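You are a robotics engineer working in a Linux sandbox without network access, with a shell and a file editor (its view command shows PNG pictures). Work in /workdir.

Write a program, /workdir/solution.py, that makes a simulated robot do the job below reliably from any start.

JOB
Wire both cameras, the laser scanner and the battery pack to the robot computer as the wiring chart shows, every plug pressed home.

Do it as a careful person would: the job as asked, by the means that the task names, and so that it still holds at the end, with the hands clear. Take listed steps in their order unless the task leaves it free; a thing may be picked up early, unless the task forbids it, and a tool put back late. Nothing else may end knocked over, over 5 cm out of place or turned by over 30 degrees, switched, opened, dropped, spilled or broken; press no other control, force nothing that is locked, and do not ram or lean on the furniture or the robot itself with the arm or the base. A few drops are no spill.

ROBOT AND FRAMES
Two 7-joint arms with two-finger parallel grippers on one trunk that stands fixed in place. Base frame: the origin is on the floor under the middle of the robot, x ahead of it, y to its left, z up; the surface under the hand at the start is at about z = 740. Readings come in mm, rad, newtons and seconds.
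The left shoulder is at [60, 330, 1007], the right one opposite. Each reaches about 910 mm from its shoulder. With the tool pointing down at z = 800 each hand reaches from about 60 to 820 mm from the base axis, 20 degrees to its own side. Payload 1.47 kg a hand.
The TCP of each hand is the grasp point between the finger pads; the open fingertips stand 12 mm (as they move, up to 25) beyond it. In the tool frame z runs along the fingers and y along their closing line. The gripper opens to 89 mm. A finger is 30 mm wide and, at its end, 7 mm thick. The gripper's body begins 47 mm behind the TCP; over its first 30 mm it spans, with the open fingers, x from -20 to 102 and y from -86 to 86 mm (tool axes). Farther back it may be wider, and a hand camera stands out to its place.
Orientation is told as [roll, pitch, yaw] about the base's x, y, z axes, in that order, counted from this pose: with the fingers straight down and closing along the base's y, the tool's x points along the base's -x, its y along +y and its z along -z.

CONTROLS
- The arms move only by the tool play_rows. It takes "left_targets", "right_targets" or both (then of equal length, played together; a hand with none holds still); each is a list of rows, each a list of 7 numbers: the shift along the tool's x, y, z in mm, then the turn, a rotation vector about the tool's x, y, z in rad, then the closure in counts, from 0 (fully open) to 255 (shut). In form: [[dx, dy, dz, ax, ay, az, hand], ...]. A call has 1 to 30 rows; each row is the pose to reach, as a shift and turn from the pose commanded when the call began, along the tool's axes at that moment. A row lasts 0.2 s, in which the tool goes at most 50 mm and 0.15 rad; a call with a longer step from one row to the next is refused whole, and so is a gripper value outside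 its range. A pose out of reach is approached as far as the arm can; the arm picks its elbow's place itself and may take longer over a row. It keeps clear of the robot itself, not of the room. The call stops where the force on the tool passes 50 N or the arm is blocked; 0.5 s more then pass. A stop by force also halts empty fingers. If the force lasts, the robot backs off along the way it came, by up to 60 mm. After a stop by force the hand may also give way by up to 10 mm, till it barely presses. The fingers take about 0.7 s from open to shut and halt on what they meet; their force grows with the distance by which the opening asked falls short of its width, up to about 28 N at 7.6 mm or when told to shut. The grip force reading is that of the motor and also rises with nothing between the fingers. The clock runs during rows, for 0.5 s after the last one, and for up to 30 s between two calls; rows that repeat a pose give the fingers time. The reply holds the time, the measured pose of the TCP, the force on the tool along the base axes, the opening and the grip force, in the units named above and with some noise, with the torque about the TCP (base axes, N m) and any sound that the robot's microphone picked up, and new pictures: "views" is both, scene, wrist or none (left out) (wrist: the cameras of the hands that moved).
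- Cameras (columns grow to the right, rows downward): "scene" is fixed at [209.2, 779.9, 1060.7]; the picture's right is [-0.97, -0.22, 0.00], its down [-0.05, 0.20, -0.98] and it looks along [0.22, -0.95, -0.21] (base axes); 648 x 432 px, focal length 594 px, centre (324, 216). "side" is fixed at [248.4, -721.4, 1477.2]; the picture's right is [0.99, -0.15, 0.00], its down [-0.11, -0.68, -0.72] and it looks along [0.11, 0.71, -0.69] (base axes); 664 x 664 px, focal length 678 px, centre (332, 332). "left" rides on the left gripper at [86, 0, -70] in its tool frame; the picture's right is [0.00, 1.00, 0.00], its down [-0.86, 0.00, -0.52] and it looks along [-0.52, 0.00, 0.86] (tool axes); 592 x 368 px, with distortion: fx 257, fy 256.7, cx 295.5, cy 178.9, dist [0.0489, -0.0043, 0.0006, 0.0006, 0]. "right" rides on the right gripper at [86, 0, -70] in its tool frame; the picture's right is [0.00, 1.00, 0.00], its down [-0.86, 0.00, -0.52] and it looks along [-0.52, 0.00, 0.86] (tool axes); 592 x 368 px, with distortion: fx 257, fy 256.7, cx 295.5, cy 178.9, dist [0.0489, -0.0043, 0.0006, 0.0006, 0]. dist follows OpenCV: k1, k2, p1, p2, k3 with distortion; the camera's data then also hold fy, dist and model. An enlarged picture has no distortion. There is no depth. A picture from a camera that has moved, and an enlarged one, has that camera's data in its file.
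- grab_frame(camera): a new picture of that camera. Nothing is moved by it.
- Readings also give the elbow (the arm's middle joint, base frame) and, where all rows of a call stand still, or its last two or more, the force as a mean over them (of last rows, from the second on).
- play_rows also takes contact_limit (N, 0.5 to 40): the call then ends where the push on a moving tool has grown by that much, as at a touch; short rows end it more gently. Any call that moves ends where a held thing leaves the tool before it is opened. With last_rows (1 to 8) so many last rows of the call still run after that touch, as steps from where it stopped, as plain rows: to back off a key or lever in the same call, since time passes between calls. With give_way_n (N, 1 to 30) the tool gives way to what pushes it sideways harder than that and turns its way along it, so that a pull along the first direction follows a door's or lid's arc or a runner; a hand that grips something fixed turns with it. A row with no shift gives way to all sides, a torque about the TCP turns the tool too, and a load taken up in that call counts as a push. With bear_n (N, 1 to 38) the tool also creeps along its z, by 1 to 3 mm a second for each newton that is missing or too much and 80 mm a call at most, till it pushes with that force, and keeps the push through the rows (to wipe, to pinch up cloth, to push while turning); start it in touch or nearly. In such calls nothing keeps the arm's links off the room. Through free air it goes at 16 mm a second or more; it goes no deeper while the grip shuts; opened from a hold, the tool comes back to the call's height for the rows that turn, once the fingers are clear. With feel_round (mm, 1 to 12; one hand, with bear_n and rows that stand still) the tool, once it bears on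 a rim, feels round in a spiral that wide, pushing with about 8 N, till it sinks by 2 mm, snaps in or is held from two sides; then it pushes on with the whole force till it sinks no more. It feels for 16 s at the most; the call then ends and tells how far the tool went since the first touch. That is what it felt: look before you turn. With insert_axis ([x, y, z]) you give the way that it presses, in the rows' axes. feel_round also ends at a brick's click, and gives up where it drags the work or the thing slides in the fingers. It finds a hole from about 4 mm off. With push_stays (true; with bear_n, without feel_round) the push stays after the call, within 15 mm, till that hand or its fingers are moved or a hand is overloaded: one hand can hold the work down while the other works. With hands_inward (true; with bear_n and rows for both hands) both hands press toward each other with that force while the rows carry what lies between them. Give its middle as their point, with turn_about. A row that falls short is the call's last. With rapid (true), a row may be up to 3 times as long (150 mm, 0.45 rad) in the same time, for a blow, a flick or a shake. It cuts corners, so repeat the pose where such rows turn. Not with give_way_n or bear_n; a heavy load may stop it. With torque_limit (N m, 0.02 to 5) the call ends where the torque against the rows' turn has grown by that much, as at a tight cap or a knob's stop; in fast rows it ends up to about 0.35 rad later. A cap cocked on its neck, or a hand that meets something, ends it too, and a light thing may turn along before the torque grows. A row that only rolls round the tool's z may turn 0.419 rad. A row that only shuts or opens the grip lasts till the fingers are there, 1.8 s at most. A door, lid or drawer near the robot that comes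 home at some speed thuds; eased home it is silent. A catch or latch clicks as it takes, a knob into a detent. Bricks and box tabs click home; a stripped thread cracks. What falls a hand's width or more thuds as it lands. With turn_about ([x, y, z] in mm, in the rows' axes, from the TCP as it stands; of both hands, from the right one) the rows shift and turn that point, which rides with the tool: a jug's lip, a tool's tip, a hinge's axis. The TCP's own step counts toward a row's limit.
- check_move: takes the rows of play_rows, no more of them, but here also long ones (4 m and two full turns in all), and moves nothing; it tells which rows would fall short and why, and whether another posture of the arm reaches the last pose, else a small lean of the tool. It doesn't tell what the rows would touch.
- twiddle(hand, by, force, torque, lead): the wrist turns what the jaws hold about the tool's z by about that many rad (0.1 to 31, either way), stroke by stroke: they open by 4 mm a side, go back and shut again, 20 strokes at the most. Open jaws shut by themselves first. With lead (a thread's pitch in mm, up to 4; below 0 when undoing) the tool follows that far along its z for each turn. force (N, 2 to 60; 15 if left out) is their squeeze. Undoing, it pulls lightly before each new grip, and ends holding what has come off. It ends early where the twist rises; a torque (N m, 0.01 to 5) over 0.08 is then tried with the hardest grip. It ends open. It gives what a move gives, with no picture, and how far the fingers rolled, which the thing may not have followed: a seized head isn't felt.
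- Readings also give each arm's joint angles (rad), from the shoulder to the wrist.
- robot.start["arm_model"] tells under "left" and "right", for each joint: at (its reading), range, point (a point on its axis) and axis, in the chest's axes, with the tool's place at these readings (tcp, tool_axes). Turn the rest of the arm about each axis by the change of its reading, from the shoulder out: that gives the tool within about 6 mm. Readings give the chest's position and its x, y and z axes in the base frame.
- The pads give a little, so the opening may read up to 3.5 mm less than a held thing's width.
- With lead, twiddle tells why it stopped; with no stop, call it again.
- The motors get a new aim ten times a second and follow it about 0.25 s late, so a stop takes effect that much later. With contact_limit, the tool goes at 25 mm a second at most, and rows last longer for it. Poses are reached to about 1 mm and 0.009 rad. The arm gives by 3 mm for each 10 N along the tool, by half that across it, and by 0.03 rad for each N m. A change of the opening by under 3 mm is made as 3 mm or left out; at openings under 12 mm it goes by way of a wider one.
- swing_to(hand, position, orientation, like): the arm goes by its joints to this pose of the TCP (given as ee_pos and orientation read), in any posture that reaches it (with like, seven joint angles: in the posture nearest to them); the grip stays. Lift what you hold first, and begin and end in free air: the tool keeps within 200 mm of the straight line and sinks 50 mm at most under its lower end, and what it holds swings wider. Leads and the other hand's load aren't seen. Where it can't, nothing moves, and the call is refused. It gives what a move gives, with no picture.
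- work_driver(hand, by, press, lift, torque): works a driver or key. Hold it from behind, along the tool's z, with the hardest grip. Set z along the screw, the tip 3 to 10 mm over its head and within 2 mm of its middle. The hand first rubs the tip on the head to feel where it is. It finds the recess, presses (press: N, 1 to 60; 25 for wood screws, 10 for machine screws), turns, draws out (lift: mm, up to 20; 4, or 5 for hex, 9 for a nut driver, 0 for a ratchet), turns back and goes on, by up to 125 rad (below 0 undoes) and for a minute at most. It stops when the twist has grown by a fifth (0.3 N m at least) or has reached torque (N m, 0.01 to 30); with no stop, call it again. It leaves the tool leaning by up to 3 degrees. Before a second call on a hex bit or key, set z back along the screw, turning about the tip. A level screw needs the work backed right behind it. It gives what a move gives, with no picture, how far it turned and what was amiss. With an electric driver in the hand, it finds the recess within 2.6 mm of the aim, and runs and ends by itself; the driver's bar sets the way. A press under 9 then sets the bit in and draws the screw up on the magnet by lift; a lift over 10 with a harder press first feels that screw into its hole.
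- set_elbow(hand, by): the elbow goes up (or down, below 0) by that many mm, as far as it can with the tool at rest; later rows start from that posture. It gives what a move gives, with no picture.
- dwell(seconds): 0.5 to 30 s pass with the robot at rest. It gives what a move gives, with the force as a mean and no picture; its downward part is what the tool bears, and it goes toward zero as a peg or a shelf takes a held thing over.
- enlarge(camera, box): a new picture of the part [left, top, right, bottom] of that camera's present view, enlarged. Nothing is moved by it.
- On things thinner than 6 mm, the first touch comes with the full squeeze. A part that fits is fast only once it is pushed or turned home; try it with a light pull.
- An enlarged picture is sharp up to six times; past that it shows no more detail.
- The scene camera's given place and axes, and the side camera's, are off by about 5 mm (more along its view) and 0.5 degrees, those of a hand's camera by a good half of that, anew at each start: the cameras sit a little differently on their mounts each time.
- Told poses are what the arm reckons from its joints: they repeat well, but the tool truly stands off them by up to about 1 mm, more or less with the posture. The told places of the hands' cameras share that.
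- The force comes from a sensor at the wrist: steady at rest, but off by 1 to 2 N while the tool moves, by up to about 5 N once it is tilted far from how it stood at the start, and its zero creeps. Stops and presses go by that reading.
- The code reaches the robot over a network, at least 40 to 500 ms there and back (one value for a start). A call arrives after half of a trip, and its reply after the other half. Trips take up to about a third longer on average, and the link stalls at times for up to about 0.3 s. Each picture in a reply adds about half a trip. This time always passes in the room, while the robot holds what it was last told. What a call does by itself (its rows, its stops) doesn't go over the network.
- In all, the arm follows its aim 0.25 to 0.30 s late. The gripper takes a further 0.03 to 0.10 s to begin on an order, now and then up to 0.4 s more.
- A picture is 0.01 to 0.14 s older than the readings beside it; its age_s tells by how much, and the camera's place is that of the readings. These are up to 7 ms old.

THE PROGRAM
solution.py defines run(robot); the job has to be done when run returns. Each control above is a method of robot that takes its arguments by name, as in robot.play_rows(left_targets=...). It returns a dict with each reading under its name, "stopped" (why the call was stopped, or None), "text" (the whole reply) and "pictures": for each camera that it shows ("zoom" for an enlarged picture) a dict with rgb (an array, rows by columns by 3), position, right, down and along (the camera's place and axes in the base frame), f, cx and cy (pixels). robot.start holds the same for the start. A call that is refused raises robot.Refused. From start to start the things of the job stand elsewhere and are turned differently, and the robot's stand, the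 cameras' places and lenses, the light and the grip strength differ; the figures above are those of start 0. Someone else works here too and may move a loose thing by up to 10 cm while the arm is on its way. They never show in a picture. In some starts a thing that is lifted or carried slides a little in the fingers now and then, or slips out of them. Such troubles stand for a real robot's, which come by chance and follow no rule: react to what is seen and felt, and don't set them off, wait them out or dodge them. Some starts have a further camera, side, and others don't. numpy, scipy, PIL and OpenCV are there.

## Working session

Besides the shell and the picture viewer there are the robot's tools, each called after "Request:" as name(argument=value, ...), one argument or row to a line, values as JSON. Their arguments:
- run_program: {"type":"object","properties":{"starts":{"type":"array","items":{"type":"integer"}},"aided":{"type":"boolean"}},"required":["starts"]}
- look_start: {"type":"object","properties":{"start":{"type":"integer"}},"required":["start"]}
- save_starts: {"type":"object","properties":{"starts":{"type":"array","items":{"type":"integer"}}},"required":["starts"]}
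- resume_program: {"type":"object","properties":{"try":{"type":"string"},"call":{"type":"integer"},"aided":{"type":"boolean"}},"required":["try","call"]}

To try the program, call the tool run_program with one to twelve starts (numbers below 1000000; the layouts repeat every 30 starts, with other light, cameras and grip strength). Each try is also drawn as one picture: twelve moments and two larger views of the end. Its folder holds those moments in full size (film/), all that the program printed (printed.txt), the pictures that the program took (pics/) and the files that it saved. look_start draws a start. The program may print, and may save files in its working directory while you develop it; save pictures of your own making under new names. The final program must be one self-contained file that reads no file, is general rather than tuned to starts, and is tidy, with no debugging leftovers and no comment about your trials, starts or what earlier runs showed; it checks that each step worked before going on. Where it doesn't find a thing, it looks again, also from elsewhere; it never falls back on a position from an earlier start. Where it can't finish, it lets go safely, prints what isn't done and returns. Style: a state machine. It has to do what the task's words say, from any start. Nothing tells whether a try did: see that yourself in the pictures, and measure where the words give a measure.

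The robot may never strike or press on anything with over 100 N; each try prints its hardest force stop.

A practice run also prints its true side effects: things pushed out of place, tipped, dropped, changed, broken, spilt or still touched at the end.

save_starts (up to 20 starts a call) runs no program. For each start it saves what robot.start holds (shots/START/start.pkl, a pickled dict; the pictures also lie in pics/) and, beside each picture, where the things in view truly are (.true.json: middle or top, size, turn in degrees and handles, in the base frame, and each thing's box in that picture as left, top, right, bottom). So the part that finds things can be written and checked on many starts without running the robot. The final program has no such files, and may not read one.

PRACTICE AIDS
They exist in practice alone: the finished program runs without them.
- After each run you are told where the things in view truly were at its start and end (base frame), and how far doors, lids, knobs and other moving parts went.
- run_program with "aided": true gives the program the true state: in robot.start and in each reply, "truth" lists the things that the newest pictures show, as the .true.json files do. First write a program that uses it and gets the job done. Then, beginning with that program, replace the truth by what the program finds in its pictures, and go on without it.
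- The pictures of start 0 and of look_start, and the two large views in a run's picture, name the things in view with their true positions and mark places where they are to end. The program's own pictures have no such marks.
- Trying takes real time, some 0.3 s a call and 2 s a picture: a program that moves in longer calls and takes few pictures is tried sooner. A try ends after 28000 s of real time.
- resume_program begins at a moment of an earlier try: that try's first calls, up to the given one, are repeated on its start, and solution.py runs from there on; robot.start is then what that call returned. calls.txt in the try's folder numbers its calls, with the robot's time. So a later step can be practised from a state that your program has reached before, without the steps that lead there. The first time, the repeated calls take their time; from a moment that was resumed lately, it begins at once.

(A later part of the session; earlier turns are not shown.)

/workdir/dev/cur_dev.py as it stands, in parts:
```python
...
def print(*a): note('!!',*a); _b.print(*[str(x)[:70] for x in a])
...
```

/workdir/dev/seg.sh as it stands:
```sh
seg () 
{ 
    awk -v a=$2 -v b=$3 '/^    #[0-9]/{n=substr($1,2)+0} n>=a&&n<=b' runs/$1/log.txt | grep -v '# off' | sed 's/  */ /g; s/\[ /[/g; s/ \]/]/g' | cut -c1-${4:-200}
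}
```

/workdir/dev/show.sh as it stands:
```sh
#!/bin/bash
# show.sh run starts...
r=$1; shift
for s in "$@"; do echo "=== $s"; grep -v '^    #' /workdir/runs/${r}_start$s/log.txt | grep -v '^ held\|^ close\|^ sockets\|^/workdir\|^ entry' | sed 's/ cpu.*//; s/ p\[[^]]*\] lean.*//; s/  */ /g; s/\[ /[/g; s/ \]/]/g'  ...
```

View /workdir/runs/024_start89/film.png

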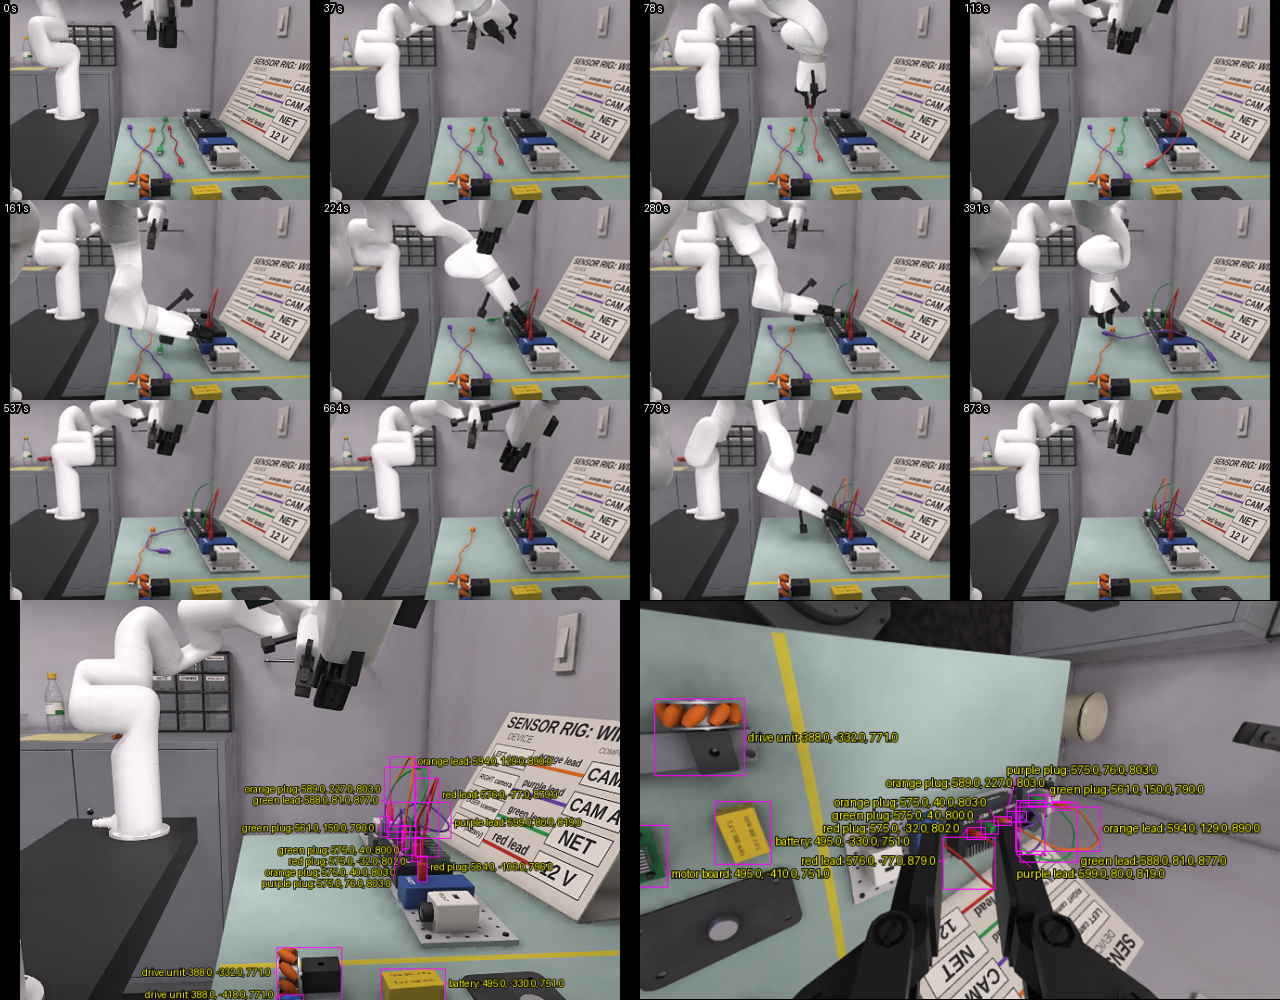

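```bash
cd /workdir && . dev/seg.sh; seg 024_start89 203 362 215 | grep -v standing | grep -v '^#[0-9]* DONE' | cut -c1-215 | head -150
```

```text
 #206 play_ r t310 p[415.8 -264.7 1062.8] q[1.9 0.3 -2.3 2. 0.8 1.8 2.6] F[-0.1 0.2 -0.2] M[-2. 0. -2.] gap23.2 
 #207 swing r t312 p[418.4 -247.4 985.9] q[1.4 0.3 -1.2 1.8 0.1 1.8 2.5] F[0.2 0.3 -0.2] M[-6. 3. 1.] gap26.4 
 #208 swing r t314 p[420. -230.2 909.8] q[1.7 0.2 -1. 2.3 -0.7 1.3 2.4] F[0.1 0.3 0.6] M[4. 2. -3.] gap26.4 
 #209 play_ r t316 p[420.3 -230.8 798.1] q[1.6 0.6 -0.9 2.3 -0.5 1. 2.4] F[-0.3 0.2 0.2] M[1. -3. 2.] gap26.4 
 close p[-151.4 -269.9 745.2] d[19 -98 0] roll-0 cost2.5 (1, 35) p[-7.5 0. 26.9] lean35.0 yaw0.0 roll-0.0 [0.91] d035
 #211 play_ r t318 p[420.6 -230. 780.1] q[1.5 0.6 -0.8 2.3 -0.5 1. 2.4] F[-0.2 0.2 0.2] M[1. -2. 1.] gap26.4 
 #212 play_ r t321 p[420.1 -230.4 766.8] q[1.5 0.7 -0.8 2.3 -0.4 0.9 2.4] F[0.1 0.2 0.2] M[0. 1. -3.] gap25.3 
 #213 play_ r t323 p[420.1 -230.5 766.9] q[1.5 0.7 -0.8 2.3 -0.4 0.9 2.4] F[0.2 0.3 0.8] M[0. 0. -2.] gap17.3 
 #214 play_ r t325 p[420.8 -230.3 849.6] q[1.6 0.4 -1. 2.3 -0.6 1.1 2.4] F[0. 0.2 0.1] M[1. 1. -2.] gap17.3 
 held p[-7.7 0. 27.3] lean35.4 yaw0.1 roll1.3 area 46 gap 17.3 [0.65] d036
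 #216 swing r t328 p[455.4 -214.8 856.1] q[0.7 0. -0.4 2.3 -0.1 0.9 2.] F[0.1 -0.1 -0.2] M[0. 1. -1.] gap17.3 
 #217 swing r t331 p[488.2 -199.9 863.1] q[-0.8 -0.1 1.1 2.5 1.1 0.5 1.6] F[-0.3 -0.3 0.] M[1. -3. -1.] gap17.3 
 REFUSED right [-0.84, -0.13, 1.1, 2.54, 1.08, 0.46, 1.62] [-0.57, 0.55, 1.32, 2.33, 1.52, -0.82, 1.86]
 #218 play_ r t335 p[521.8 -184.3 869.9] q[-0.3 0.3 1. 2.3 1.7 -0.6 1.9] F[-0.4 -0.4 0.1] M[5. -2. 3.] gap17.3 
 #219 play_ r t336 p[567.1 -183.4 864.6] q[-0.3 0.5 0.9 2.1 1.7 -0.6 1.7] F[-0.4 -0.4 0.3] M[4. 1. 4.] gap17.3 
 sockets 1 origin [575.3 22.1 -0.] RIGHT[0.2 0.2 0.3]
 entry head0 away [-1. -0.] cost0.0
 #221 play_ r t338 p[567.2 -183.3 844.9] q[-0.2 0.5 0.9 2.2 1.5 -0.6 1.9] F[-0.4 -0.6 0.1] M[6. -1. 4.] gap17.3 
 held p[-7.9 -0. 27.2] lean35.6 yaw-0.0 roll1.5 area 45 gap 17.3 [0.82] d037
 #223 play_ r t340 p[567.2 -182.9 838.4] q[-0.2 0.5 0.9 2.2 1.5 -0.6 1.9] F[-0.4 -0.5 0.4] M[4. 1. 3.] gap17.3 
 #224 play_ r t342 p[567.3 -183.2 831.1] q[-0.2 0.5 0.9 2.2 1.5 -0.6 1.9] F[-0.4 -0.3 0.5] M[3. 1. 2.] gap17.3 
 #225 play_ r t344 p[566.8 -182.6 826.9] q[-0.2 0.5 0.9 2.2 1.4 -0.6 2.] F[-1.5 0.2 4.] M[3. -7. 2.] gap17.3 
 #226 play_ r t345 p[566.6 -183. 826.1] q[-0.2 0.5 0.9 2.2 1.4 -0.6 2.] F[-0.7 -0.4 6.] M[4. -14. 2.] gap17.3 
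 #227 play_ r t346 p[566.5 -183.3 825.7] q[-0.2 0.5 0.9 2.2 1.4 -0.7 2.] F[0.3 -0.5 8.6] M[5. -20. 2.] gap17.3 
 #228 play_ r t348 p[566.4 -183.3 825.3] q[-0.2 0.5 0.9 2.2 1.4 -0.7 2.] F[-1.4 -0.9 12.1] M[3. -26. -4.] gap17.3 
 #229 play_ r t349 p[565.8 -183.4 824.3] q[-0.2 0.6 0.9 2.3 1.3 -0.7 2.1] F[-0.9 -1.1 14.6] M[0. -30. -17.] gap17.3 
 #230 play_ r t351 p[565.6 -183.4 824.] q[-0.2 0.6 0.9 2.3 1.3 -0.7 2.1] F[0. -0.6 17.7] M[3. -39. -15.] gap17.3 
 #231 play_ r t352 p[565.4 -183.4 823.6] q[-0.2 0.6 0.9 2.3 1.3 -0.7 2.1] F[-0.9 -0.8 20.9] M[2. -42. -17.] gap17.3 
 #232 play_ r t354 p[565.4 -183.4 823.] q[-0.2 0.6 0.9 2.3 1.3 -0.7 2.1] F[-0.2 0.1 23.1] M[2. -53. -18.] gap17.3 
 #233 play_ r t355 p[565.4 -183.3 822.9] q[-0.2 0.6 0.9 2.3 1.3 -0.7 2.1] F[0.2 -0.2 1.] M[4. 2. -6.] gap17.3 
 held p[-8. -0. 27.2] lean35.6 yaw-0.0 roll1.6 area 45 gap 17.3 [0.82] d038
 press 1 push_home at [0. 0.2 2.6] 1.5@4 2.2@6 2.5@8 2.8@12 3.6@14 3.8@17 4.1@20 4.6@23 end [0.2 0.2] [-0.2 -0.4]
 #235 play_ r t357 p[565.4 -183.3 822.8] q[-0.2 0.6 0.9 2.3 1.3 -0.7 2.1] F[-0.3 -0.2 0.5] M[2. 1. 1.] gap22.1 
 #236 play_ r t359 p[584.7 -182.3 852.] q[-0.2 0.5 0.9 2.2 1.5 -0.6 1.9] F[-0.3 -0.4 0.3] M[3. -1. 2.] gap22.1 
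 #237 play_ r t360 p[584.6 -182.4 851.8] q[-0.2 0.5 0.9 2.2 1.5 -0.6 1.9] F[-0.4 -0.4 0.4] M[3. -1. 1.] gap8.0 
 #238 play_ r t362 p[584.1 -183.3 845.5] q[-0.2 0.5 0.9 2.2 1.4 -0.6 1.9] F[-0.3 -0.5 0.4] M[4. -1. 3.] gap8.0 
 #239 play_ r t364 p[583.9 -183.2 843.3] q[-0.2 0.5 0.9 2.2 1.4 -0.6 1.9] F[-0.4 -0.4 0.4] M[3. -1. 2.] gap8.0 
 #240 play_ r t365 p[582.9 -183.3 841.3] q[-0.2 0.5 0.9 2.2 1.4 -0.6 2.] F[-0.6 -0.5 0.4] M[5. -4. 3.] gap8.0 
 PUSH_HOME False
 press 1 release at [0.8 1. -8.] 10.2@0 12.2@0 end [2. 1.] [0.6 0.5]
 #241 play_ r t366 p[582.9 -183.3 841.4] q[-0.2 0.5 0.9 2.2 1.4 -0.6 2.] F[-0.5 -0.3 0.4] M[2. -2. 1.] gap8.0 
 #242 play_ r t368 p[582.9 -183.3 841.4] q[-0.2 0.5 0.9 2.2 1.4 -0.6 2.] F[-0.3 -0.2 0.3] M[2. -1. 1.] gap22.1 
 #243 play_ r t371 p[523.1 -184.6 971.4] q[-0.6 0.1 1.2 2.1 2.3 -0.6 1.2] F[-0.2 -0.3 0.3] M[3. 0. 2.] gap22.1 
!! release: the purple plug did not snap home in RIGHT
 #244 play_ r t372 p[523.1 -184.5 971.3] q[-0.6 0.1 1.2 2.1 2.3 -0.6 1.2] F[-0.3 -0.4 0.4] M[4. 0. 2.] gap25.9 
 #245 swing r t374 p[650.2 -167.7 1074.2] q[-0.7 -0. 1. 2.1 1.7 0.2 1.7] F[-0.6 -0.5 0.5] M[0. 1. -1.] gap25.9 
 #246 swing r t376 p[594.8 -165.4 1095.1] q[-0.6 -0.1 0.6 2.1 1.2 0.9 2.2] F[-0.7 -0.1 0.1] M[-2. -4. -8.] gap25.9 
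 #247 swing r t378 p[416.3 -264.9 1063.4] q[-0.6 -0.2 0.3 2.1 0.6 1.7 2.7] F[0.1 0.1 0.] M[-2. 2. -1.] gap25.9 
 plug purple p[-190.8 48.5 745.6] d[-60 80 -3] roll-0 [0.4, 0.65] d039
#252 TASK purple CAM A right y49 plan9.1 grasp6.5 (-1, 80) p[-3.6 -0.1 25.6] lean-78.4 yaw0.3 roll9.6 cpu2.6
 #253 play_ r t385 p[416.3 -264.6 1063.2] q[-0.6 -0.2 0.3 2.1 0.6 1.7 2.7] F[-0.2 0.2 -0.1] M[-3. -2. -3.] gap25.9 
 #254 swing r t387 p[399.4 -103.7 986.8] q[-0.5 0.1 1. 1.9 0.1 1.5 2.6] F[0. 0.4 -0.7] M[-4. 4. 0.] gap25.9 
 #255 swing r t389 p[381.4 58.2 910.3] q[-0.6 0.6 1.5 2.2 -0.6 0.8 2.2] F[-0.5 -0.1 0.2] M[1. -8. -2.] gap25.9 
 #256 play_ r t391 p[380.9 57.9 801.2] q[-0.3 0.6 1.1 2.2 -0.9 0.5 2.3] F[0.2 0. 0.1] M[-1. 2. -1.] gap25.9 
 close p[-191.1 48.9 745.] d[-60 80 0] roll0 cost6.5 (-1, 80) p[-3.5 0. 26.2] lean-80.0 yaw0.0 roll10.0 [0.96] d041
 #258 play_ r t393 p[383.6 60.4 783.7] q[-0.2 0.7 1. 2.2 -0.9 0.5 2.3] F[-0.2 -0.1 -0.3] M[1. -3. -2.] gap25.9 
 #259 play_ r t395 p[386.1 62.1 769.8] q[-0.2 0.7 1. 2.2 -0.9 0.5 2.4] F[0.2 -0.7 1.4] M[-4. -3. -1.] gap25.9 
 #260 play_ r t397 p[385.6 61.8 770.1] q[-0.2 0.7 1. 2.2 -0.9 0.5 2.4] F[-0.5 0.1 0.8] M[-2. -2. -2.] gap17.6 
 #261 play_ r t399 p[385.3 62.3 850.1] q[-0.4 0.6 1.3 2.2 -0.7 0.7 2.2] F[-0.1 0.1 -0.2] M[-1. -1. -2.] gap17.6 
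 held p[-3.4 0.4 26.2] lean-81.4 yaw0.3 roll7.8 area 20 gap 17.6 [0.86] d042
 #263 swing r t401 p[446.1 64.6 854.6] q[0.1 0.6 1. 2. -1.3 1.1 2.2] F[-0.5 -0.5 0.2] M[7. -2. 3.] gap17.6 
 #264 swing r t404 p[505.6 66.9 858.9] q[0.4 0.6 0.6 2.2 -2.3 1.4 2.6] F[-1. -0.7 0.2] M[1. 6. 4.] gap17.3 
 #265 play_ r t405 p[550.3 72.8 854.1] q[0.4 0.6 0.5 2.1 -2.4 1.3 2.6] F[-0.9 -0.5 0.] M[1. 4. 0.] gap17.3 
 sockets 1 origin [575.3 22.1 -0.] CAM A[0.2 -0.1 0.1]
 entry head0 away [-1. -0.1] cost0.0
 #267 play_ r t407 p[550.2 72.3 834.7] q[0.4 0.7 0.5 2.1 -2.4 1.3 2.6] F[-0.9 -0.2 0.4] M[-1. 7. -2.] gap17.3 
 held p[-2.8 0.2 26.] lean-81.6 yaw-0.1 roll3.8 area 23 gap 17.3 [0.97] d043
 #269 play_ r t409 p[550.3 74.7 828.3] q[0.5 0.7 0.5 2.1 -2.3 1.4 2.6] F[-0.9 -0.4 0.4] M[0. 8. 2.] gap17.3 
 #270 play_ r t410 p[550.3 74.2 820.5] q[0.5 0.8 0.5 2. -2.3 1.4 2.6] F[-1.1 -0.2 0.4] M[0. 6. 1.] gap17.3 
 #271 play_ r t412 p[549.5 74.6 816.4] q[0.5 0.8 0.5 2. -2.3 1.4 2.6] F[-1.8 -0.3 4.2] M[1. -1. 3.] gap17.3 
 #272 play_ r t414 p[549.5 74.7 815.5] q[0.5 0.8 0.5 2. -2.3 1.4 2.6] F[-0.9 -0.3 6.4] M[1. -8. 1.] gap17.3 
 #273 play_ r t416 p[549.4 74.6 815.] q[0.5 0.8 0.5 2. -2.3 1.4 2.6] F[-1.5 -0.1 8.7] M[3. -16. 3.] gap17.3 
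 #274 play_ r t417 p[549.4 74.4 813.8] q[0.5 0.8 0.5 2. -2.3 1.4 2.6] F[-1.1 0.1 10.1] M[2. -20. 0.] gap17.3 
 #275 play_ r t418 p[549.2 74.2 813.2] q[0.5 0.8 0.5 2. -2.4 1.4 2.6] F[-1. 0.6 12.] M[4. -22. 5.] gap17.3 
 #276 play_ r t420 p[549.2 74.2 812.3] q[0.5 0.8 0.5 2. -2.4 1.4 2.6] F[-0.6 0.1 14.4] M[3. -29. 3.] gap17.3 
 #277 play_ r t421 p[549.1 74.3 808.3] q[0.5 0.8 0.5 2. -2.4 1.4 2.6] F[1.1 1.4 11.3] M[2. -24. 7.] gap17.3 heard: snap
 #278 play_ r t423 p[549. 74.3 808.2] q[0.5 0.8 0.5 2. -2.4 1.4 2.6] F[-1.5 -0.6 16.6] M[-5. -27. 2.] gap17.3 
 #279 play_ r t424 p[548.9 74.4 808.1] q[0.5 0.8 0.5 2. -2.4 1.4 2.6] F[-3. -1.8 19.9] M[-9. -30. -2.] gap17.3 
 press 1 release SNAP at [0. 0.2 2.9] 1.1@4 1.9@6 2.3@8 3.4@10 3.9@12 4.7@14 8.8@11 8.8@16 8.7@20 end [0.5 -0.2] [2.1 1.3]
 #280 play_ r t426 p[548.8 74.4 808.1] q[0.5 0.8 0.5 2. -2.4 1.4 2.6] F[-0.7 -0.2 1.5] M[-4. 8. 5.] gap17.3 
 #281 play_ r t427 p[548.8 74.4 807.9] q[0.5 0.8 0.5 2. -2.4 1.4 2.6] F[-0.6 -0.4 0.4] M[0. 7. 3.] gap23.2 
 #282 play_ r t430 p[489.2 70.5 938.4] q[0.4 0.4 0.7 2.2 -2.1 1.3 2.5] F[-0.7 -0.2 0.3] M[0. 5. 0.] gap23.2 
 #283 swing r t433 p[539.3 -189.2 949.6] q[0.2 0.2 0.6 2.2 -1.4 1.4 2.6] F[-0.5 0. 0.3] M[4. 3. 3.] gap23.2 
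 #284 swing r t435 p[447.7 -329.9 943.1] q[0. 0.1 0.4 2.2 -0.7 1.5 2.6] F[0. 0.3 -0.1] M[-4. 1. -1.] gap23.2 
 #285 swing r t437 p[380.6 -316. 961.1] q[-0.1 -0.1 0.2 2.1 -0.1 1.6 2.7] F[0.2 0. -0.5] M[-2. 7. -1.] gap23.2 
 #286 swing r t439 p[415.7 -264.2 1063.2] q[-0.5 -0.2 0.2 2.1 0.6 1.7 2.8] F[0.2 0.1 -0.4] M[4. 5. -1.] gap23.2 
 noplug purple [595.3 -122.9 753.] ['d044', 'd045']
#291 TASK purple NONE cpu0.1
 #292 swing l t444 p[478.9 251. 1022.4] q[1.8 -1. -1.5 1.8 -0.2 1.6 -2.7] F[-0.4 -0.8 0.4] M[13. -5. -1.] gap22.1 
 #293 swing l t446 p[540.8 194. 980.7] q[2.3 -0.9 -1.8 1.5 -0.3 1.6 -2.7] F[-0.3 -0.8 0.4] M[12. -6. -3.] gap22.1 
 #294 swing r t448 p[498.6 -244.3 1031.6] q[0.1 0.3 -0.4 1.7 0.8 1.8 2.8] F[-0.3 0.2 -0.5] M[3. 2. -4.] gap23.2 
 #295 swing r t450 p[540.5 -150.1 981.6] q[0.8 0.7 -1. 1.4 0.9 2. 2.8] F[-0.1 0.5 -0.6] M[-2. 4. 2.] gap23.2 
 #299 swing l t455 p[478.5 251.2 1022.] q[1.8 -1. -1.4 1.8 -0.2 1.6 -2.7] F[-0.2 -0.7 0.5] M[13. -5. -1.] gap22.1 
 #300 swing l t457 p[416.1 309.1 1063.2] q[1.4 -1. -1.2 2.1 -0.2 1.5 -2.8] F[-0.3 -0.7 0.3] M[13. -4. 0.] gap22.1 
 #301 swing r t459 p[477.5 -207.1 1022.3] q[1.4 0.5 -1.7 1.8 0.9 1.8 2.7] F[0. 0.3 -0.3] M[-2. 3. -1.] gap23.2 
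 #302 swing r t461 p[415.7 -264.8 1062.9] q[1.9 0.3 -2.3 2. 0.8 1.8 2.6] F[-0.1 0.2 -0.3] M[1. 1. -2.] gap23.2 
#302 TASK purple NONE cpu0.0
#302 TASK purple None left y-79 plan18.3 grasp2.2 () p[-0. -0. 15.9] lean72.0 yaw11.9 roll-32.5 cpu3.6
 #303 swing l t467 p[403.8 292.4 1243.6] q[0.8 -0.9 -0.5 2.1 -0.1 1.3 -2.4] F[0. -0.6 -0.4] M[5. -3. 4.] gap22.1 
 #304 swing l t469 p[399.5 176.7 1297.9] q[0.3 -0.8 0.1 2.1 -0.1 1. -2.1] F[0.4 -0.3 -1.1] M[1. -8. 3.] gap22.1 
 #305 swing l t471 p[461.5 56.5 1201.2] q[-0.3 -0.7 0.8 2.1 0. 0.8 -1.8] F[0.5 -0.5 -1.3] M[6. -9. 6.] gap22.1 
 #306 swing l t473 p[517.4 -4.9 1032.] q[-0.8 -0.5 1.5 2.1 0. 0.5 -1.4] F[0.6 -0.2 -1.3] M[3. -7. 3.] gap22.1 
 #307 swing l t475 p[516.3 -50.1 910.6] q[-1.4 -0.4 2.1 2.2 0.1 0.2 -1.1] F[0.3 -0.3 -0.6] M[4. -2. 3.] gap22.1 
 #308 play_ l t476 p[517.4 -50.1 910.3] q[-1.4 -0.4 2.1 2.2 0.1 0.2 -1.1] F[0.4 -0.3 -0.7] M[3. -1. 3.] gap25.3 
 #309 play_ l t478 p[527.3 -52.4 832.1] q[-1.6 -0.6 2.4 2.2 0.2 0.1 -1.1] F[0.3 -0.4 -0.6] M[5. -1. 3.] gap25.3 
 #310 play_ l t480 p[535. -54.5 822.7] q[-1.7 -0.6 2.4 2.1 0.2 0. -1.1] F[0.3 -0.4 -0.6] M[5. -1. 3.] gap25.3 
 #311 play_ l t482 p[534.9 -54.5 822.8] q[-1.7 -0.6 2.4 2.1 0.2 0. -1.1] F[0.2 -0.7 -0.6] M[6. -1. 4.] gap3.2 
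 #312 play_ l t484 p[534.5 -53.8 849.6] q[-1.6 -0.6 2.4 2.1 0.2 0.1 -1.1] F[0.4 -0.5 -0.9] M[3. -2. 3.] gap3.2 
 REFUSED left [-1.64, -0.55, 2.36, 2.13, 0.21, 0.1, -1.11] [-0.01, 0.29, 0.58, 2.34, -0.6, 0.08, -1.21]
 #313 swing l t487 p[504. -24.9 1027.7] q[-1. 0.1 1.7 2. -0.1 0.7 -1.7] F[0.2 -0.5 -0.4] M[6. 3. 2.] gap3.2 heard: pop
 #314 swing l t489 p[441.8 76.2 849.6] q[-0.5 0.6 1.1 1.9 -0.4 1.2 -2.3] F[-0.4 0. 0.7] M[2. -9. 0.] gap3.2 
 #315 play_ l t490 p[442. 76.6 796.1] q[-0.4 0.7 1. 2. -0.5 1.1 -2.3] F[-0.5 0. 0.7] M[1. -10. 1.] gap3.2 
 #316 play_ l t492 p[441.4 76.7 771.3] q[-0.4 0.7 1. 2. -0.5 1. -2.3] F[-0.5 -0.1 0.7] M[3. -9. 1.] gap3.2 
 #317 play_ l t494 p[441.5 76.7 771.4] q[-0.4 0.7 1. 2. -0.5 1. -2.3] F[-0.5 0. 0.6] M[2. -9. 1.] gap24.0 
 #318 play_ l t496 p[450.2 76.7 940.5] q[-0.5 0.5 1.2 1.8 -0.3 1.4 -2.4] F[-0.5 -0.1 0.4] M[2. -8. 0.] gap24.0 
 #319 swing l t499 p[433.7 192.3 1002.1] q[-1.2 0.8 1.7 1.9 -0.2 1.6 -2.5] F[-0.4 -0.3 0.5] M[8. -7. 0.] gap24.0 
 #320 swing l t501 p[416.3 308.7 1063.] q[-1.7 1.1 2. 2.1 -0.3 1.6 -2.7] F[-0.3 -0.7 0.1] M[10. -4. 2.] gap24.0 
 #332 swing l t509 p[478.8 250.7 1022.1] q[-1.3 1. 1.7 1.8 -0.2 1.6 -2.7] F[-0.1 -0.6 0.5] M[13. -3. -2.] gap24.0 
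 #333 swing l t510 p[541.4 193.4 980.8] q[-0.8 0.9 1.3 1.5 -0.2 1.6 -2.8] F[-0.7 -0.8 0.4] M[11. -11. 1.] gap24.0 
 #334 swing r t513 p[478.5 -207. 1022.8] q[1.4 0.6 -1.7 1.8 0.9 1.8 2.6] F[-0.2 0.3 -0.3] M[-1. 0. -3.] gap23.2 
 #335 swing r t515 p[540.9 -150.1 981.4] q[0.8 0.7 -1. 1.4 0.9 2. 2.8] F[0. 0.2 -0.5] M[0. 5. -1.] gap23.2 
 #347 swing l t523 p[478.6 250.7 1021.6] q[-1.3 1. 1.7 1.8 -0.2 1.6 -2.7] F[-0.3 -0.4 0.4] M[9. -5. 0.] gap24.0 
 #348 swing l t525 p[415.9 308.7 1062.9] q[-1.7 1.1 2. 2.1 -0.3 1.6 -2.7] F[-0.3 -0.7 0.1] M[12. -3. 0.] gap24.0 
 #349 swing r t526 p[478.2 -207.8 1022.4] q[1.3 0.6 -1.6 1.8 0.9 1.9 2.7] F[-0.1 0.4 -0.5] M[-1. 3. -1.] gap23.2 
 #350 swing r t529 p[416.3 -264.3 1063.4] q[1.6 0.5 -2.1 2. 0.9 2. 2.5] F[-0.1 0.1 -0.4] M[3. 2. -3.] gap23.2 
INSPECT home ['12 V', 'BATT', 'LASER', 'NET']
 plug purple p[-146.3 -110.1 744.8] d[95 -32 0] roll1 [0.86, 0.82] d062
#355 TASK purple CAM A right y-110 plan9.3 grasp0.1 (-1, 72) p[-3.2 -0. 25.3] lean-71.9 yaw-0.0 roll1.2 cpu3.3
 #356 play_ r t537 p[416.2 -264.2 1063.4] q[1.6 0.5 -2.1 2. 0.9 2. 2.5] F[0. 0.2 -0.6] M[3. 3. -3.] gap25.9 
 #357 swing r t539 p[466.9 -422.4 1033.6] q[1.6 0.6 -1.9 2. 0.2 1.4 2.1] F[0.1 0.4 -0.3] M[-7. 4. -1.] gap25.9 
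 #358 swing r t541 p[618.6 -410.2 1133.4] q[1.6 0.5 -1.7 1.9 -0.6 0.8 1.8] F[-0.3 -0.2 0.2] M[4. 0. 2.] gap25.9 
 #359 swing r t544 p[698.8 -178.5 1129.3] q[1.6 0.5 -1.5 1.9 -1.4 0.2 1.5] F[-0.7 -0.3 0.3] M[3. 4. 5.] gap25.9 
 #360 swing r t546 p[578.6 -12.9 986.4] q[1.6 0.5 -1.3 1.9 -2.1 -0.3 1.1] F[-0.8 -0.7 0.2] M[8. -1. 2.] gap25.9 
 #361 swing r t548 p[418.4 -85.1 910.1] q[1.6 0.5 -1.1 1.8 -2.9 -0.9 0.7] F[-0.2 0. -0.1] M[2. -1. -2.] gap25.9 
 #362 play_ r t550 p[419.1 -84.8 800.] q[1.5 0.7 -1. 2. -2.6 -0.7 0.6] F[-0.1 -0.2 -0.1] M[5. 0. -1.] gap25.9 
 close p[-145.9 -110.5 745.] d[95 -32 0] roll-0 cost0.6 (-1, 72) p[-3.2 -0. 25.5] lean-72.0 yaw-0.0 roll-0.0 [0.98] d064
```

```bash
cd /workdir && grep -H -B1 -A1 "PUSH_HOME" runs/0{1[0-9],2[0-9]}_start*/log.txt 2>/dev/null | grep -v '    #' | sed 's/runs.//; s/.log.txt//; s/  */ /g' | cut -c1-170 | head -40; echo; grep -H "press .* push_home" runs/0{1[0-9],2[0-9]}_start*/log.txt | sed 's/runs.//; s/.log.txt//; s/  */ /g' | cut -c1-200 | head -40
```

```text
014_start17: PUSH_HOME True
014_start17- press 0 release at [ -2.6 1.6 -13.1] 13.2@10 13.3@14 13.3@17 13.4@20 13.3@24 13.4@26 13.4@32 13.5@35 end [-4.6 1.8] [ 1.9 -2.1]
--
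015_start26: PUSH_HOME True
015_start26- press 1 release SNAP at [-0.5 0.2 -8.7] 8.7@10 9.6@12 10.2@15 14.5@12 end [ 0.7 -0.4] [0.3 0.4]
--
015_start27: PUSH_HOME True
015_start27- press 1 release SNAP at [ 0.1 -0. -8.7] end [ 0.1 -0. ] [-2.2 2. ]
--
017_start66: PUSH_HOME True
017_start66- press 0 release at [-1.9 -0.5 -8.8] 8.9@9 9.1@16 9.5@18 9.6@23 9.6@27 9.7@33 9.6@37 end [-3.8 -0.1] [ 0.4 -0.8]
--
018_start65: PUSH_HOME True
018_start65- press 3 release SNAP at [-0.7 -0.1 -4.5] 4.7@6 4.8@10 4.8@12 4.9@14 7.8@14 end [ 0.4 -1.3] [ 0. -0.3]
--
018_start65: PUSH_HOME True
018_start65- press 1 release SNAP at [ -0.6 -0.1 -11.1] 11.5@7 end [-1. -0.1] [0.4 0.3]
--
023_start79: PUSH_HOME True
023_start79- press 1 release SNAP at [-1.5 -0.8 -5.8] 6.1@9 7.2@11 7.9@12 8.4@14 12.5@12 12.4@16 12.6@18 end [ 0.1 -1.6] [ 1.8 -0.3]
--
024_start86: PUSH_HOME True
024_start86- press 1 release SNAP at [-1.2 -0.1 -8.1] 8.2@10 8.5@13 9.7@14 13.6@12 13.7@16 13.7@20 end [-0.7 -0.6] [ 0.6 -1.7]
--
024_start89: PUSH_HOME False
024_start89- press 1 release at [ 0.8 1. -8. ] 10.2@0 12.2@0 end [2. 1.] [0.6 0.5]

014_start17: press 0 push_home at [ -1.6 1.1 -14.1] end [-1.6 1.1] [ 1.5 -2.3]
015_start26: press 1 push_home at [-0.2 0. 3. ] 3.3@1 4.1@3 5.2@6 7.7@5 8.0@8 8.4@11 8.8@13 9.5@18 9.6@19 9.9@23 end [-0.2 0.1] [ 1.5 -0.9]
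015_start27: press 1 push_home SNAP at [ 0.3 -0.2 2.8] 1.6@3 2.3@6 3.9@9 4.3@11 4.9@14 7.1@11 end [ 0.3 -0.3] [-4.2 -0.9]
017_start66: press 0 push_home at [-0.5 -0.3 -9. ] end [-0.5 -0.3] [ 4.8 -1.9]
018_start65: press 3 push_home at [-1. -0.6 2.6] 0.6@5 0.9@6 1.3@7 1.9@10 2.7@12 3.1@14 3.4@16 3.6@18 4.2@21 5.3@23 end [-0.5 0.2] [0.5 0.2]
018_start65: press 1 push_home at [0.9 0.6 2.3] 2.3@2 4.1@4 6.9@4 7.6@8 8.1@10 8.8@13 11.3@13 end [0.1 0.1] [-0.5 -0. ]
023_start79: press 1 push_home at [-0.3 -0.2 2.8] 1.5@2 2.6@4 3.1@6 5.3@7 6.1@11 6.4@12 6.8@14 7.2@18 7.3@20 7.6@22 end [-1.5 -0.7] [-0.2 0.4]
024_start86: press 1 push_home at [-0.3 0.1 2.4] 2.7@2 3.9@4 7.3@4 7.4@6 7.9@9 8.3@12 8.7@16 8.9@18 9.5@21 9.6@23 end [-0.9 0.2] [-0. 0.1]
024_start89: press 1 push_home at [0. 0.2 2.6] 1.5@4 2.2@6 2.5@8 2.8@12 3.6@14 3.8@17 4.1@20 4.6@23 end [0.2 0.2] [-0.2 -0.4]
```

```bash
cd /workdir && python - <<'E'
import re,glob,collections,numpy as np
D=collections.defaultdict(list)
for f in sorted(glob.glob('runs/0[12]*_start*/log.txt')):
    run=int(f[5:8])
    if run<14: continue
    task=None; per=[]
    for l in open(f):
        m=re.match(r'#\d+ TASK (\w+) (.*?) (left|right) ',l)
        if l.startswith(' close'): 
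            pass
        if m: task=(m[1],m[2])
        if l.startswith(' press') and 'SNAP' in l:
            v=[(float(a),float(b)) for a,b in re.findall(r'(-?[\d.]+)@(-?\d+)',l)]
            d=np.diff([a for a,b in v])
            if len(d):
                k=int(np.argmax(d)); per.append(v[k][1]); 
    print(f[5:-8],per)
E
```

```text
014_start14 [12.0, 13.0, 15.0, 14.0, 12.0, 14.0, 13.0, 15.0]
014_start16 [14.0, 15.0, 14.0, 15.0, 15.0, 14.0, 14.0, 13.0]
014_start17 [14.0, 16.0, 16.0, 13.0, 14.0, 14.0, 14.0, 15.0]
014_start18 [15.0, 13.0, 15.0, 14.0, 14.0, 13.0, 15.0, 14.0]
014_start19 [14.0, 13.0, 15.0, 16.0, 13.0, 14.0, 13.0, 16.0]
014_start20 [12.0, 13.0, 16.0, 4.0, 14.0, 10.0, 14.0, 14.0]
014_start21 [13.0, 15.0, 14.0, 19.0, 13.0, 12.0, 13.0, 15.0]
014_start22 [13.0, 13.0, 14.0, 15.0, 14.0, 14.0, 15.0, 15.0]
015_start23 [14.0, 13.0, 15.0, 15.0, 15.0, 14.0, 14.0, 14.0]
015_start25 [14.0, 13.0, 20.0, 13.0, 12.0, 16.0, 12.0, 15.0]
015_start26 [15.0, 22.0, 13.0, 14.0, 15.0, 15.0, 14.0, 15.0]
015_start27 [15.0, 12.0, 13.0, 15.0, 16.0, 14.0, 14.0, 14.0]
015_start28 [15.0, 13.0, 16.0, 13.0, 15.0, 13.0, 14.0, 14.0]
015_start29 [14.0, 14.0, 14.0, 15.0, 13.0, 14.0, 14.0, 13.0]
015_start47 [14.0, 14.0, 13.0, 14.0, 15.0, 16.0, 15.0, 15.0]
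015_start51 [15.0, 15.0, 13.0, 14.0, 14.0, 14.0, 15.0, 15.0, 14.0]
017_start51 [14.0, 13.0, 15.0, 15.0, 13.0, 13.0, 15.0]
017_start60 [13.0, 15.0, 13.0, 15.0, 14.0, 12.0, 15.0, 13.0]
017_start61 [12.0, 14.0, 13.0, 12.0, 15.0, 14.0, 15.0, 14.0]
017_start62 [12.0, 14.0, 13.0, 15.0, 15.0, 14.0, 19.0, 14.0]
017_start63 [15.0, 16.0, 14.0, 14.0, 14.0, 15.0, 14.0, 13.0]
017_start64 [14.0, 16.0, 16.0, 13.0, 15.0, 14.0, 14.0, 14.0]
017_start65 [13.0, 13.0, 15.0, 14.0, 13.0, 14.0]
017_start66 [11.0, 12.0, 16.0, 14.0, 13.0, 14.0, 15.0, 13.0, 15.0, 14.0]
018_start51 [13.0, 12.0, 14.0, 13.0, 14.0, 15.0, 13.0]
018_start65 [16.0, 14.0, 12.0, 15.0, 14.0, 17.0, 14.0, 14.0, 14.0]
018_start66 [14.0, 15.0, 13.0, 15.0, 14.0, 13.0, 14.0, 14.0]
018_start67 [15.0, 14.0, 14.0, 15.0, 14.0, 14.0, 14.0, 15.0]
018_start68 [12.0, 16.0, 12.0, 17.0, 13.0, 14.0, 14.0, 12.0]
018_start69 [14.0, 14.0, 13.0, 14.0, 13.0, 14.0, 12.0, 13.0]
018_start70 [14.0, 14.0, 15.0, 15.0, 14.0, 15.0, 13.0, 15.0, 14.0]
018_start71 [12.0, 15.0, 15.0, 15.0, 14.0, 11.0, 13.0, 12.0]
023_start51 [15.0, 14.0, 12.0, 15.0, 14.0, 12.0, 13.0, 14.0]
023_start70 [14.0, 15.0, 14.0, 12.0, 13.0, 13.0, 14.0, 14.0]
023_start72 [13.0, 13.0, 14.0, 18.0, 14.0, 15.0, 11.0, 13.0]
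023_start73 [14.0, 12.0, 14.0, 13.0, 15.0, 13.0, 14.0, 15.0]
023_start74 [13.0, 15.0, 13.0, 12.0, 16.0, 14.0, 13.0, 14.0]
023_start75 [13.0, 16.0, 13.0, 14.0, 13.0, 13.0, 16.0, 15.0]
023_start76 [14.0, 13.0, 14.0, 14.0, 14.0, 16.0, 14.0, 13.0]
023_start77 [13.0, 14.0, 15.0, 14.0, 14.0, 20.0, 12.0, 12.0]
023_start78 [15.0, 14.0, 14.0, 16.0, 14.0, 15.0, 12.0, 12.0]
023_start79 [15.0, 14.0, 14.0, 20.0, 14.0, 15.0, 16.0, 13.0]
024_start80 [12.0, 14.0, 15.0, 14.0, 15.0, 14.0, 14.0, 14.0]
024_start81 [14.0, 15.0, 14.0, 16.0, 15.0, 13.0, 15.0, 13.0]
024_start82 [14.0, 14.0, 15.0, 15.0, 15.0, 14.0, 15.0, 15.0]
024_start83 [13.0, 13.0, 14.0, 14.0, 14.0, 14.0, 13.0, 12.0]
024_start84 [14.0, 11.0, 14.0, 13.0, 13.0, 14.0, 14.0, 13.0]
024_start85 [13.0, 15.0, 16.0, 14.0, 15.0, 15.0, 15.0, 16.0]
024_start86 [14.0, 14.0, 14.0, 15.0, 14.0, 14.0, 14.0, 13.0]
024_start87 [15.0, 15.0, 15.0, 15.0, 15.0, 13.0, 15.0, 15.0]
024_start88 [13.0, 12.0, 16.0, 15.0, 14.0, 13.0, 14.0, 15.0]
024_start89 [12.0, 14.0, 15.0, 14.0, 14.0, 14.0, 14.0, 14.0]
```

```bash
cd /workdir && ls dev | tr '\n' ' '; ls runs | grep -v '^0[01][0-8]' | tr '\n' ' '; echo; ls -t dev/*.py | head -12; grep -l "robot.start" dev/*.py | tr '\n' ' '
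```

```text
base0.py build.sh c1.py c2.py c3.py charts.png cur_dev.py dbg.py e1.py e2.py e3.py e4.py e5.py ed.py f1.py guard.py h1.py h2.py k1.py kin.py lib.py mk.sh mont.py o1.py o10.py o2.py o3.py o4.py o5.py o6.py o7.py o8.py o9.py out p1.py p2.py p3.py q1.py r1.py r2.py r3.py r3b.py s1.py s2.py s3.py s4.py seg.sh show.sh src_009 src_012 src_013 src_015 src_018 src_023 t1.py t2.py t3.py t4.py t5.py u.py undef.py v1.py w1.py w2.py w3.py w4.py x1.py x2.py y1.py y2.py 009_start24 009_start9 019_start51 020_start51 021_start51 022_start70 023_start51 023_start70 023_start72 023_start73 023_start74 023_start75 023_start76 023_start77 023_start78 023_start79 024_start80 024_start81 024_start82 024_start83 024_start84 024_start85 024_start86 024_start87 024_start88 024_start89 
dev/lib.py
dev/o10.py
dev/r1.py
dev/o9.py
dev/c3.py
dev/cur_dev.py
dev/c2.py
dev/c1.py
dev/dbg.py
dev/y2.py
dev/y1.py
dev/o8.py
dev/base0.py dev/cur_dev.py dev/e1.py dev/e4.py dev/e5.py dev/guard.py dev/lib.py dev/x1.py dev/x2.py 
```

```bash
cd /workdir && dev/show.sh 024 81 | grep -A28 "TASK green" | cut -c1-170 | head -60; dev/show.sh 024 85 | grep -B4 -A12 '!! carry' | cut -c1-200;  dev/show.sh 024 87 | grep -B6 -A6 '!! back' | cut -c1-200
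```

```text
#41 TASK green LASER right y203 plan6.6 grasp1.1 (1, 45)
 press 1 SNAP at [-0.1 0.1 2.6] 2.2@2 3.4@6 6.2@5 6.8@8 7.1@9 7.6@11 8.2@14 12.6@12 12.7@16 12.7@19 end [-0.3 0.4] [-0.3 0.3]
 plug green p[-117.4 -97.2 749.7] d[-71 -68 -16] roll90 [0.96, 0.97] d014
#81 TASK green NET right y-97 plan14.6 grasp4.6 (1, 45)
 press 1 MISS at [0.1 -0.1 2.7] -1.7@9 -1.6@11 end [0. 0.3] [0.5 -0.]
 press 2 MISS at [1.5 -0.6 2.3] -1.7@9 -1.6@13 end [1.1 -0.1] [0.6 -0.1]
 press 3 MISS at [-0.8 -0.4 2.3] -1.4@9 -1.3@12 end [-1.1 -0.2] [1.3 0.4]
 press 4 MISS at [-0.5 0.8 2.1] -1.6@9 -1.6@11 end [-1.2 1.2] [0.3 -0.]
 press 5 MISS at [-0.1 -1.4 2.6] -1.6@9 -1.6@14 end [-0.3 -1.] [0.4 -0.1]
 press 6 MISS at [-0.1 -0.5 2.4] -1.5@9 -1.5@12 end [-0.5 -0.5] [0.7 -0.5]
 press 7 MISS at [1.7 -0.1 2.8] -1.5@9 -1.6@14 end [1.6 -0.5] [0.4 -0.]
 press 8 MISS at [-2.8 -0.1 2.4] -1.1@7 -1.1@12 end [-3.1 -0.3] [0. 0.9]
 press 9 MISS at [-1.4 -0.8 2.6] -1.0@9 -1.1@12 end [-1.8 -0.8] [-0.1 1.3]
 press 10 MISS at [0.9 1.2 2.2] -1.6@9 -1.6@12 end [0.9 1.2] [0.1 0.7]
 press 11 MISS at [-1.2 1.2 2.5] -1.5@9 -1.4@12 end [-1.3 1.2] [1.1 0.4]
 press 12 MISS at [0.7 -0.7 2.] -1.8@9 -1.9@13 end [0.8 -1.] [0.7 -0.]
 press 13 MISS at [-4.5 0.1 1.8] -0.9@9 -0.9@12 end [-4. 0.4] [0.9 0.1]
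 press 14 MISS at [3.1 -0.4 2.8] -2.0@10 end [3. -0.2] [1.7 -0.4]
 press 15 MISS at [-0.8 -2.3 1.7] -1.3@9 -1.4@13 end [-1.1 -1.7] [0.3 0.3]
 press 16 MISS at [-0.6 2.3 2.6] -1.6@9 -1.7@14 end [-0.7 2.2] [0.1 -0.1]
!! probe: the green plug does not go into NET
#179 DONE lay_down
 plug green p[-182.8 177.7 745.5] d[-63 77 1] roll3 [0.62, 0.96] d022
#189 TASK green NET right y178 plan4.5 grasp1.1 (1, 45)
 press 1 SNAP at [-0.3 -0. 2.3] 2.0@3 3.3@5 6.0@5 6.4@7 7.4@10 7.7@12 8.1@15 12.4@12 12.5@18 end [-0.6 0.4] [0.4 0.6]
UPPER ['red', 'orange', 'purple'] of 3
 plug red p[-85.5 140.1 745.5] d[-6 100 0] roll-2 [0.91, 0.94] d027
 plug red p[-67.6 -150.3 745.2] d[7 -100 -1] roll2 [0.79, 0.69] d029
#229 TASK red 12 V right y-150 plan19.9 grasp13.8 (-1, 80)
 plug orange p[-132. -254.5 744.] d[14 -99 0] roll0 [0.78, 0.61] d031
 plug orange p[-184.8 112.5 744.8] d[-14 99 0] roll0 [0.94, 0.96] d033
#233 TASK orange CAM B right y-254 plan6.3 grasp0.1 (-1, 72)
 press 1 SNAP at [-0.2 -0.2 2.5] 1.0@6 1.6@7 2.7@9 3.3@11 3.9@14 8.3@11 8.3@16 8.3@19 end [0.6 0.3] [0.3 -0.3]
 plug orange p[-197.5 143.2 745.] d[-100 1 0] roll-0 [0.97, 0.98] d038
#275 TASK orange LEFT left y143 plan27.6 grasp2.5 (1, 35)
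 plug orange p[-197.7 143.2 745.] d[-100 1 0] roll-0 [0.95, 0.98] d040
#288 TASK orange LEFT left y143 plan27.9 grasp2.5 (1, 35)
#288 TASK orange None right y143 plan2.6 grasp0.0 ()
#288 DONE search
#297 DONE fetch
#300 DONE lay_down
 plug orange p[-211.5 74.9 744.7] d[-93 -36 0] roll0 [0.96, 0.98] d042
#309 TASK orange LEFT right y75 plan24.5 grasp4.9 (1, 63)
 press 1 SNAP at [0.1 -0.5 2.7] 0.9@4 1.9@5 2.4@8 3.3@9 3.7@11 3.8@12 4.8@16 8.8@14 8.8@16 8.8@19 end [-0.3 0.4] [-0.2 -0.3]
UPPER ['red', 'purple'] of 2
 plug red p[-67.8 -150.7 745.1] d[7 -100 -1] roll2 [0.8, 0.71] d047
 plug red p[-85.3 139.7 745.1] d[-6 100 0] roll-2 [0.8, 0.87] d049
#355 TASK red 12 V right y-151 plan19.9 grasp13.8 (-1, 80)
 plug purple p[-180.2 -286.1 743.8] d[17 -98 4] roll7 [0.45, 0.44] d051
 plug purple p[-246.6 118.8 744.4] d[-16 99 0] roll0 [0.8, 0.95] d053
#359 TASK purple RIGHT right y-286 plan17.3 grasp2.9 (1, 45)
 REFUSED right [0.05, -0.4, 0.48, 2.84, 1.1, 0.43, 1.98] [0.52, 0.15, 0.53, 2.66, 1.44, -0.75, 2.62]
#297 DONE fetch
#302 DONE lay_down
 plug orange p[-208.6 -35.1 744.5] d[-73 -68 0] roll1 [0.48, 0.45] d040
#313 TASK orange LEFT left y-35 plan17.4 grasp2.9 (1, 45)
!! carry: the left arm's swing was cut short (stopped (left hand): the held thing left the tool; the commanded pose is now the measured one)
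 plug orange p[-143.6 92.7 743.9] d[-67 -75 0] roll1 [0.56, 0.69] d044
#337 TASK orange LEFT left y93 plan35.4 grasp7.3 (1, 55)
 plug orange p[-142.8 92.9 744.7] d[-67 -74 0] roll-1 [0.94, 0.95] d046
#350 TASK orange LEFT left y93 plan37.5 grasp9.4 (1, 55)
#350 TASK orange None right y93 plan2.5 grasp0.0 ()
#350 DONE search
#359 DONE fetch
#363 DONE lay_down
 plug orange p[-214.3 19. 744.7] d[-83 -56 0] roll0 [0.86, 0.87] d048
#373 TASK orange LEFT right y19 plan20.1 grasp4.0 (-1, 62)
 press 1 SNAP at [0.3 0.2 2.3] 1.4@2 2.8@5 3.0@6 4.2@8 4.7@10 5.0@12 5.5@15 9.5@12 9.5@15 9.5@19 end [-0.2 0.1] [0.7 0.3]
 plug purple p[-261.5 111.4 744.5] d[0 100 2] roll1 [0.6, 0.7] d053
 plug green p[-165.1 -184.8 746.6] d[-29 -96 -1] roll0 [0.93, 0.88] d023
#123 TASK green NET left y-185 plan4.8 grasp1.1 (1, 35)
 press 1 SNAP at [0. 0.3 2.4] 2.7@2 4.1@4 7.1@4 7.4@6 8.6@9 9.1@13 9.5@15 13.4@11 13.5@16 13.4@20 end [-0.2 0.] [1.4 -0.1]
 plug green p[-101.2 180.3 748.9] d[-76 61 -23] roll2 [0.74, 0.93] d028
#162 TASK green LASER left y180 plan8.6 grasp2.7 (1, 55)
 press 1 MISS at [0. 0.3 2.5] 3.3@2 4.2@4 4.7@7 5.4@10 7.2@11 7.2@16 7.3@19 end [0.5 -0.8] [-0.1 -0.4]
!! back_out: the left hand ended 8 mm short (None)
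#196 DONE lay_down
 plug green p[-161.6 24. 745.3] d[-91 -42 0] roll0 [0.95, 0.98] d033
#205 TASK green LASER left y24 plan7.4 grasp1.5 (1, 55)
 press 1 SNAP at [0.2 -0.3 3.1] 2.1@2 3.8@4 7.2@4 7.4@6 8.3@10 9.0@13 9.6@15 13.5@12 13.4@14 13.4@20 end [-0.6 0.1] [1.5 -0.1]
UPPER ['orange', 'purple'] of 2
 plug orange p[-117.5 -252.1 745.1] d[29 -96 2] roll180 [0.87, 0.98] d040
```

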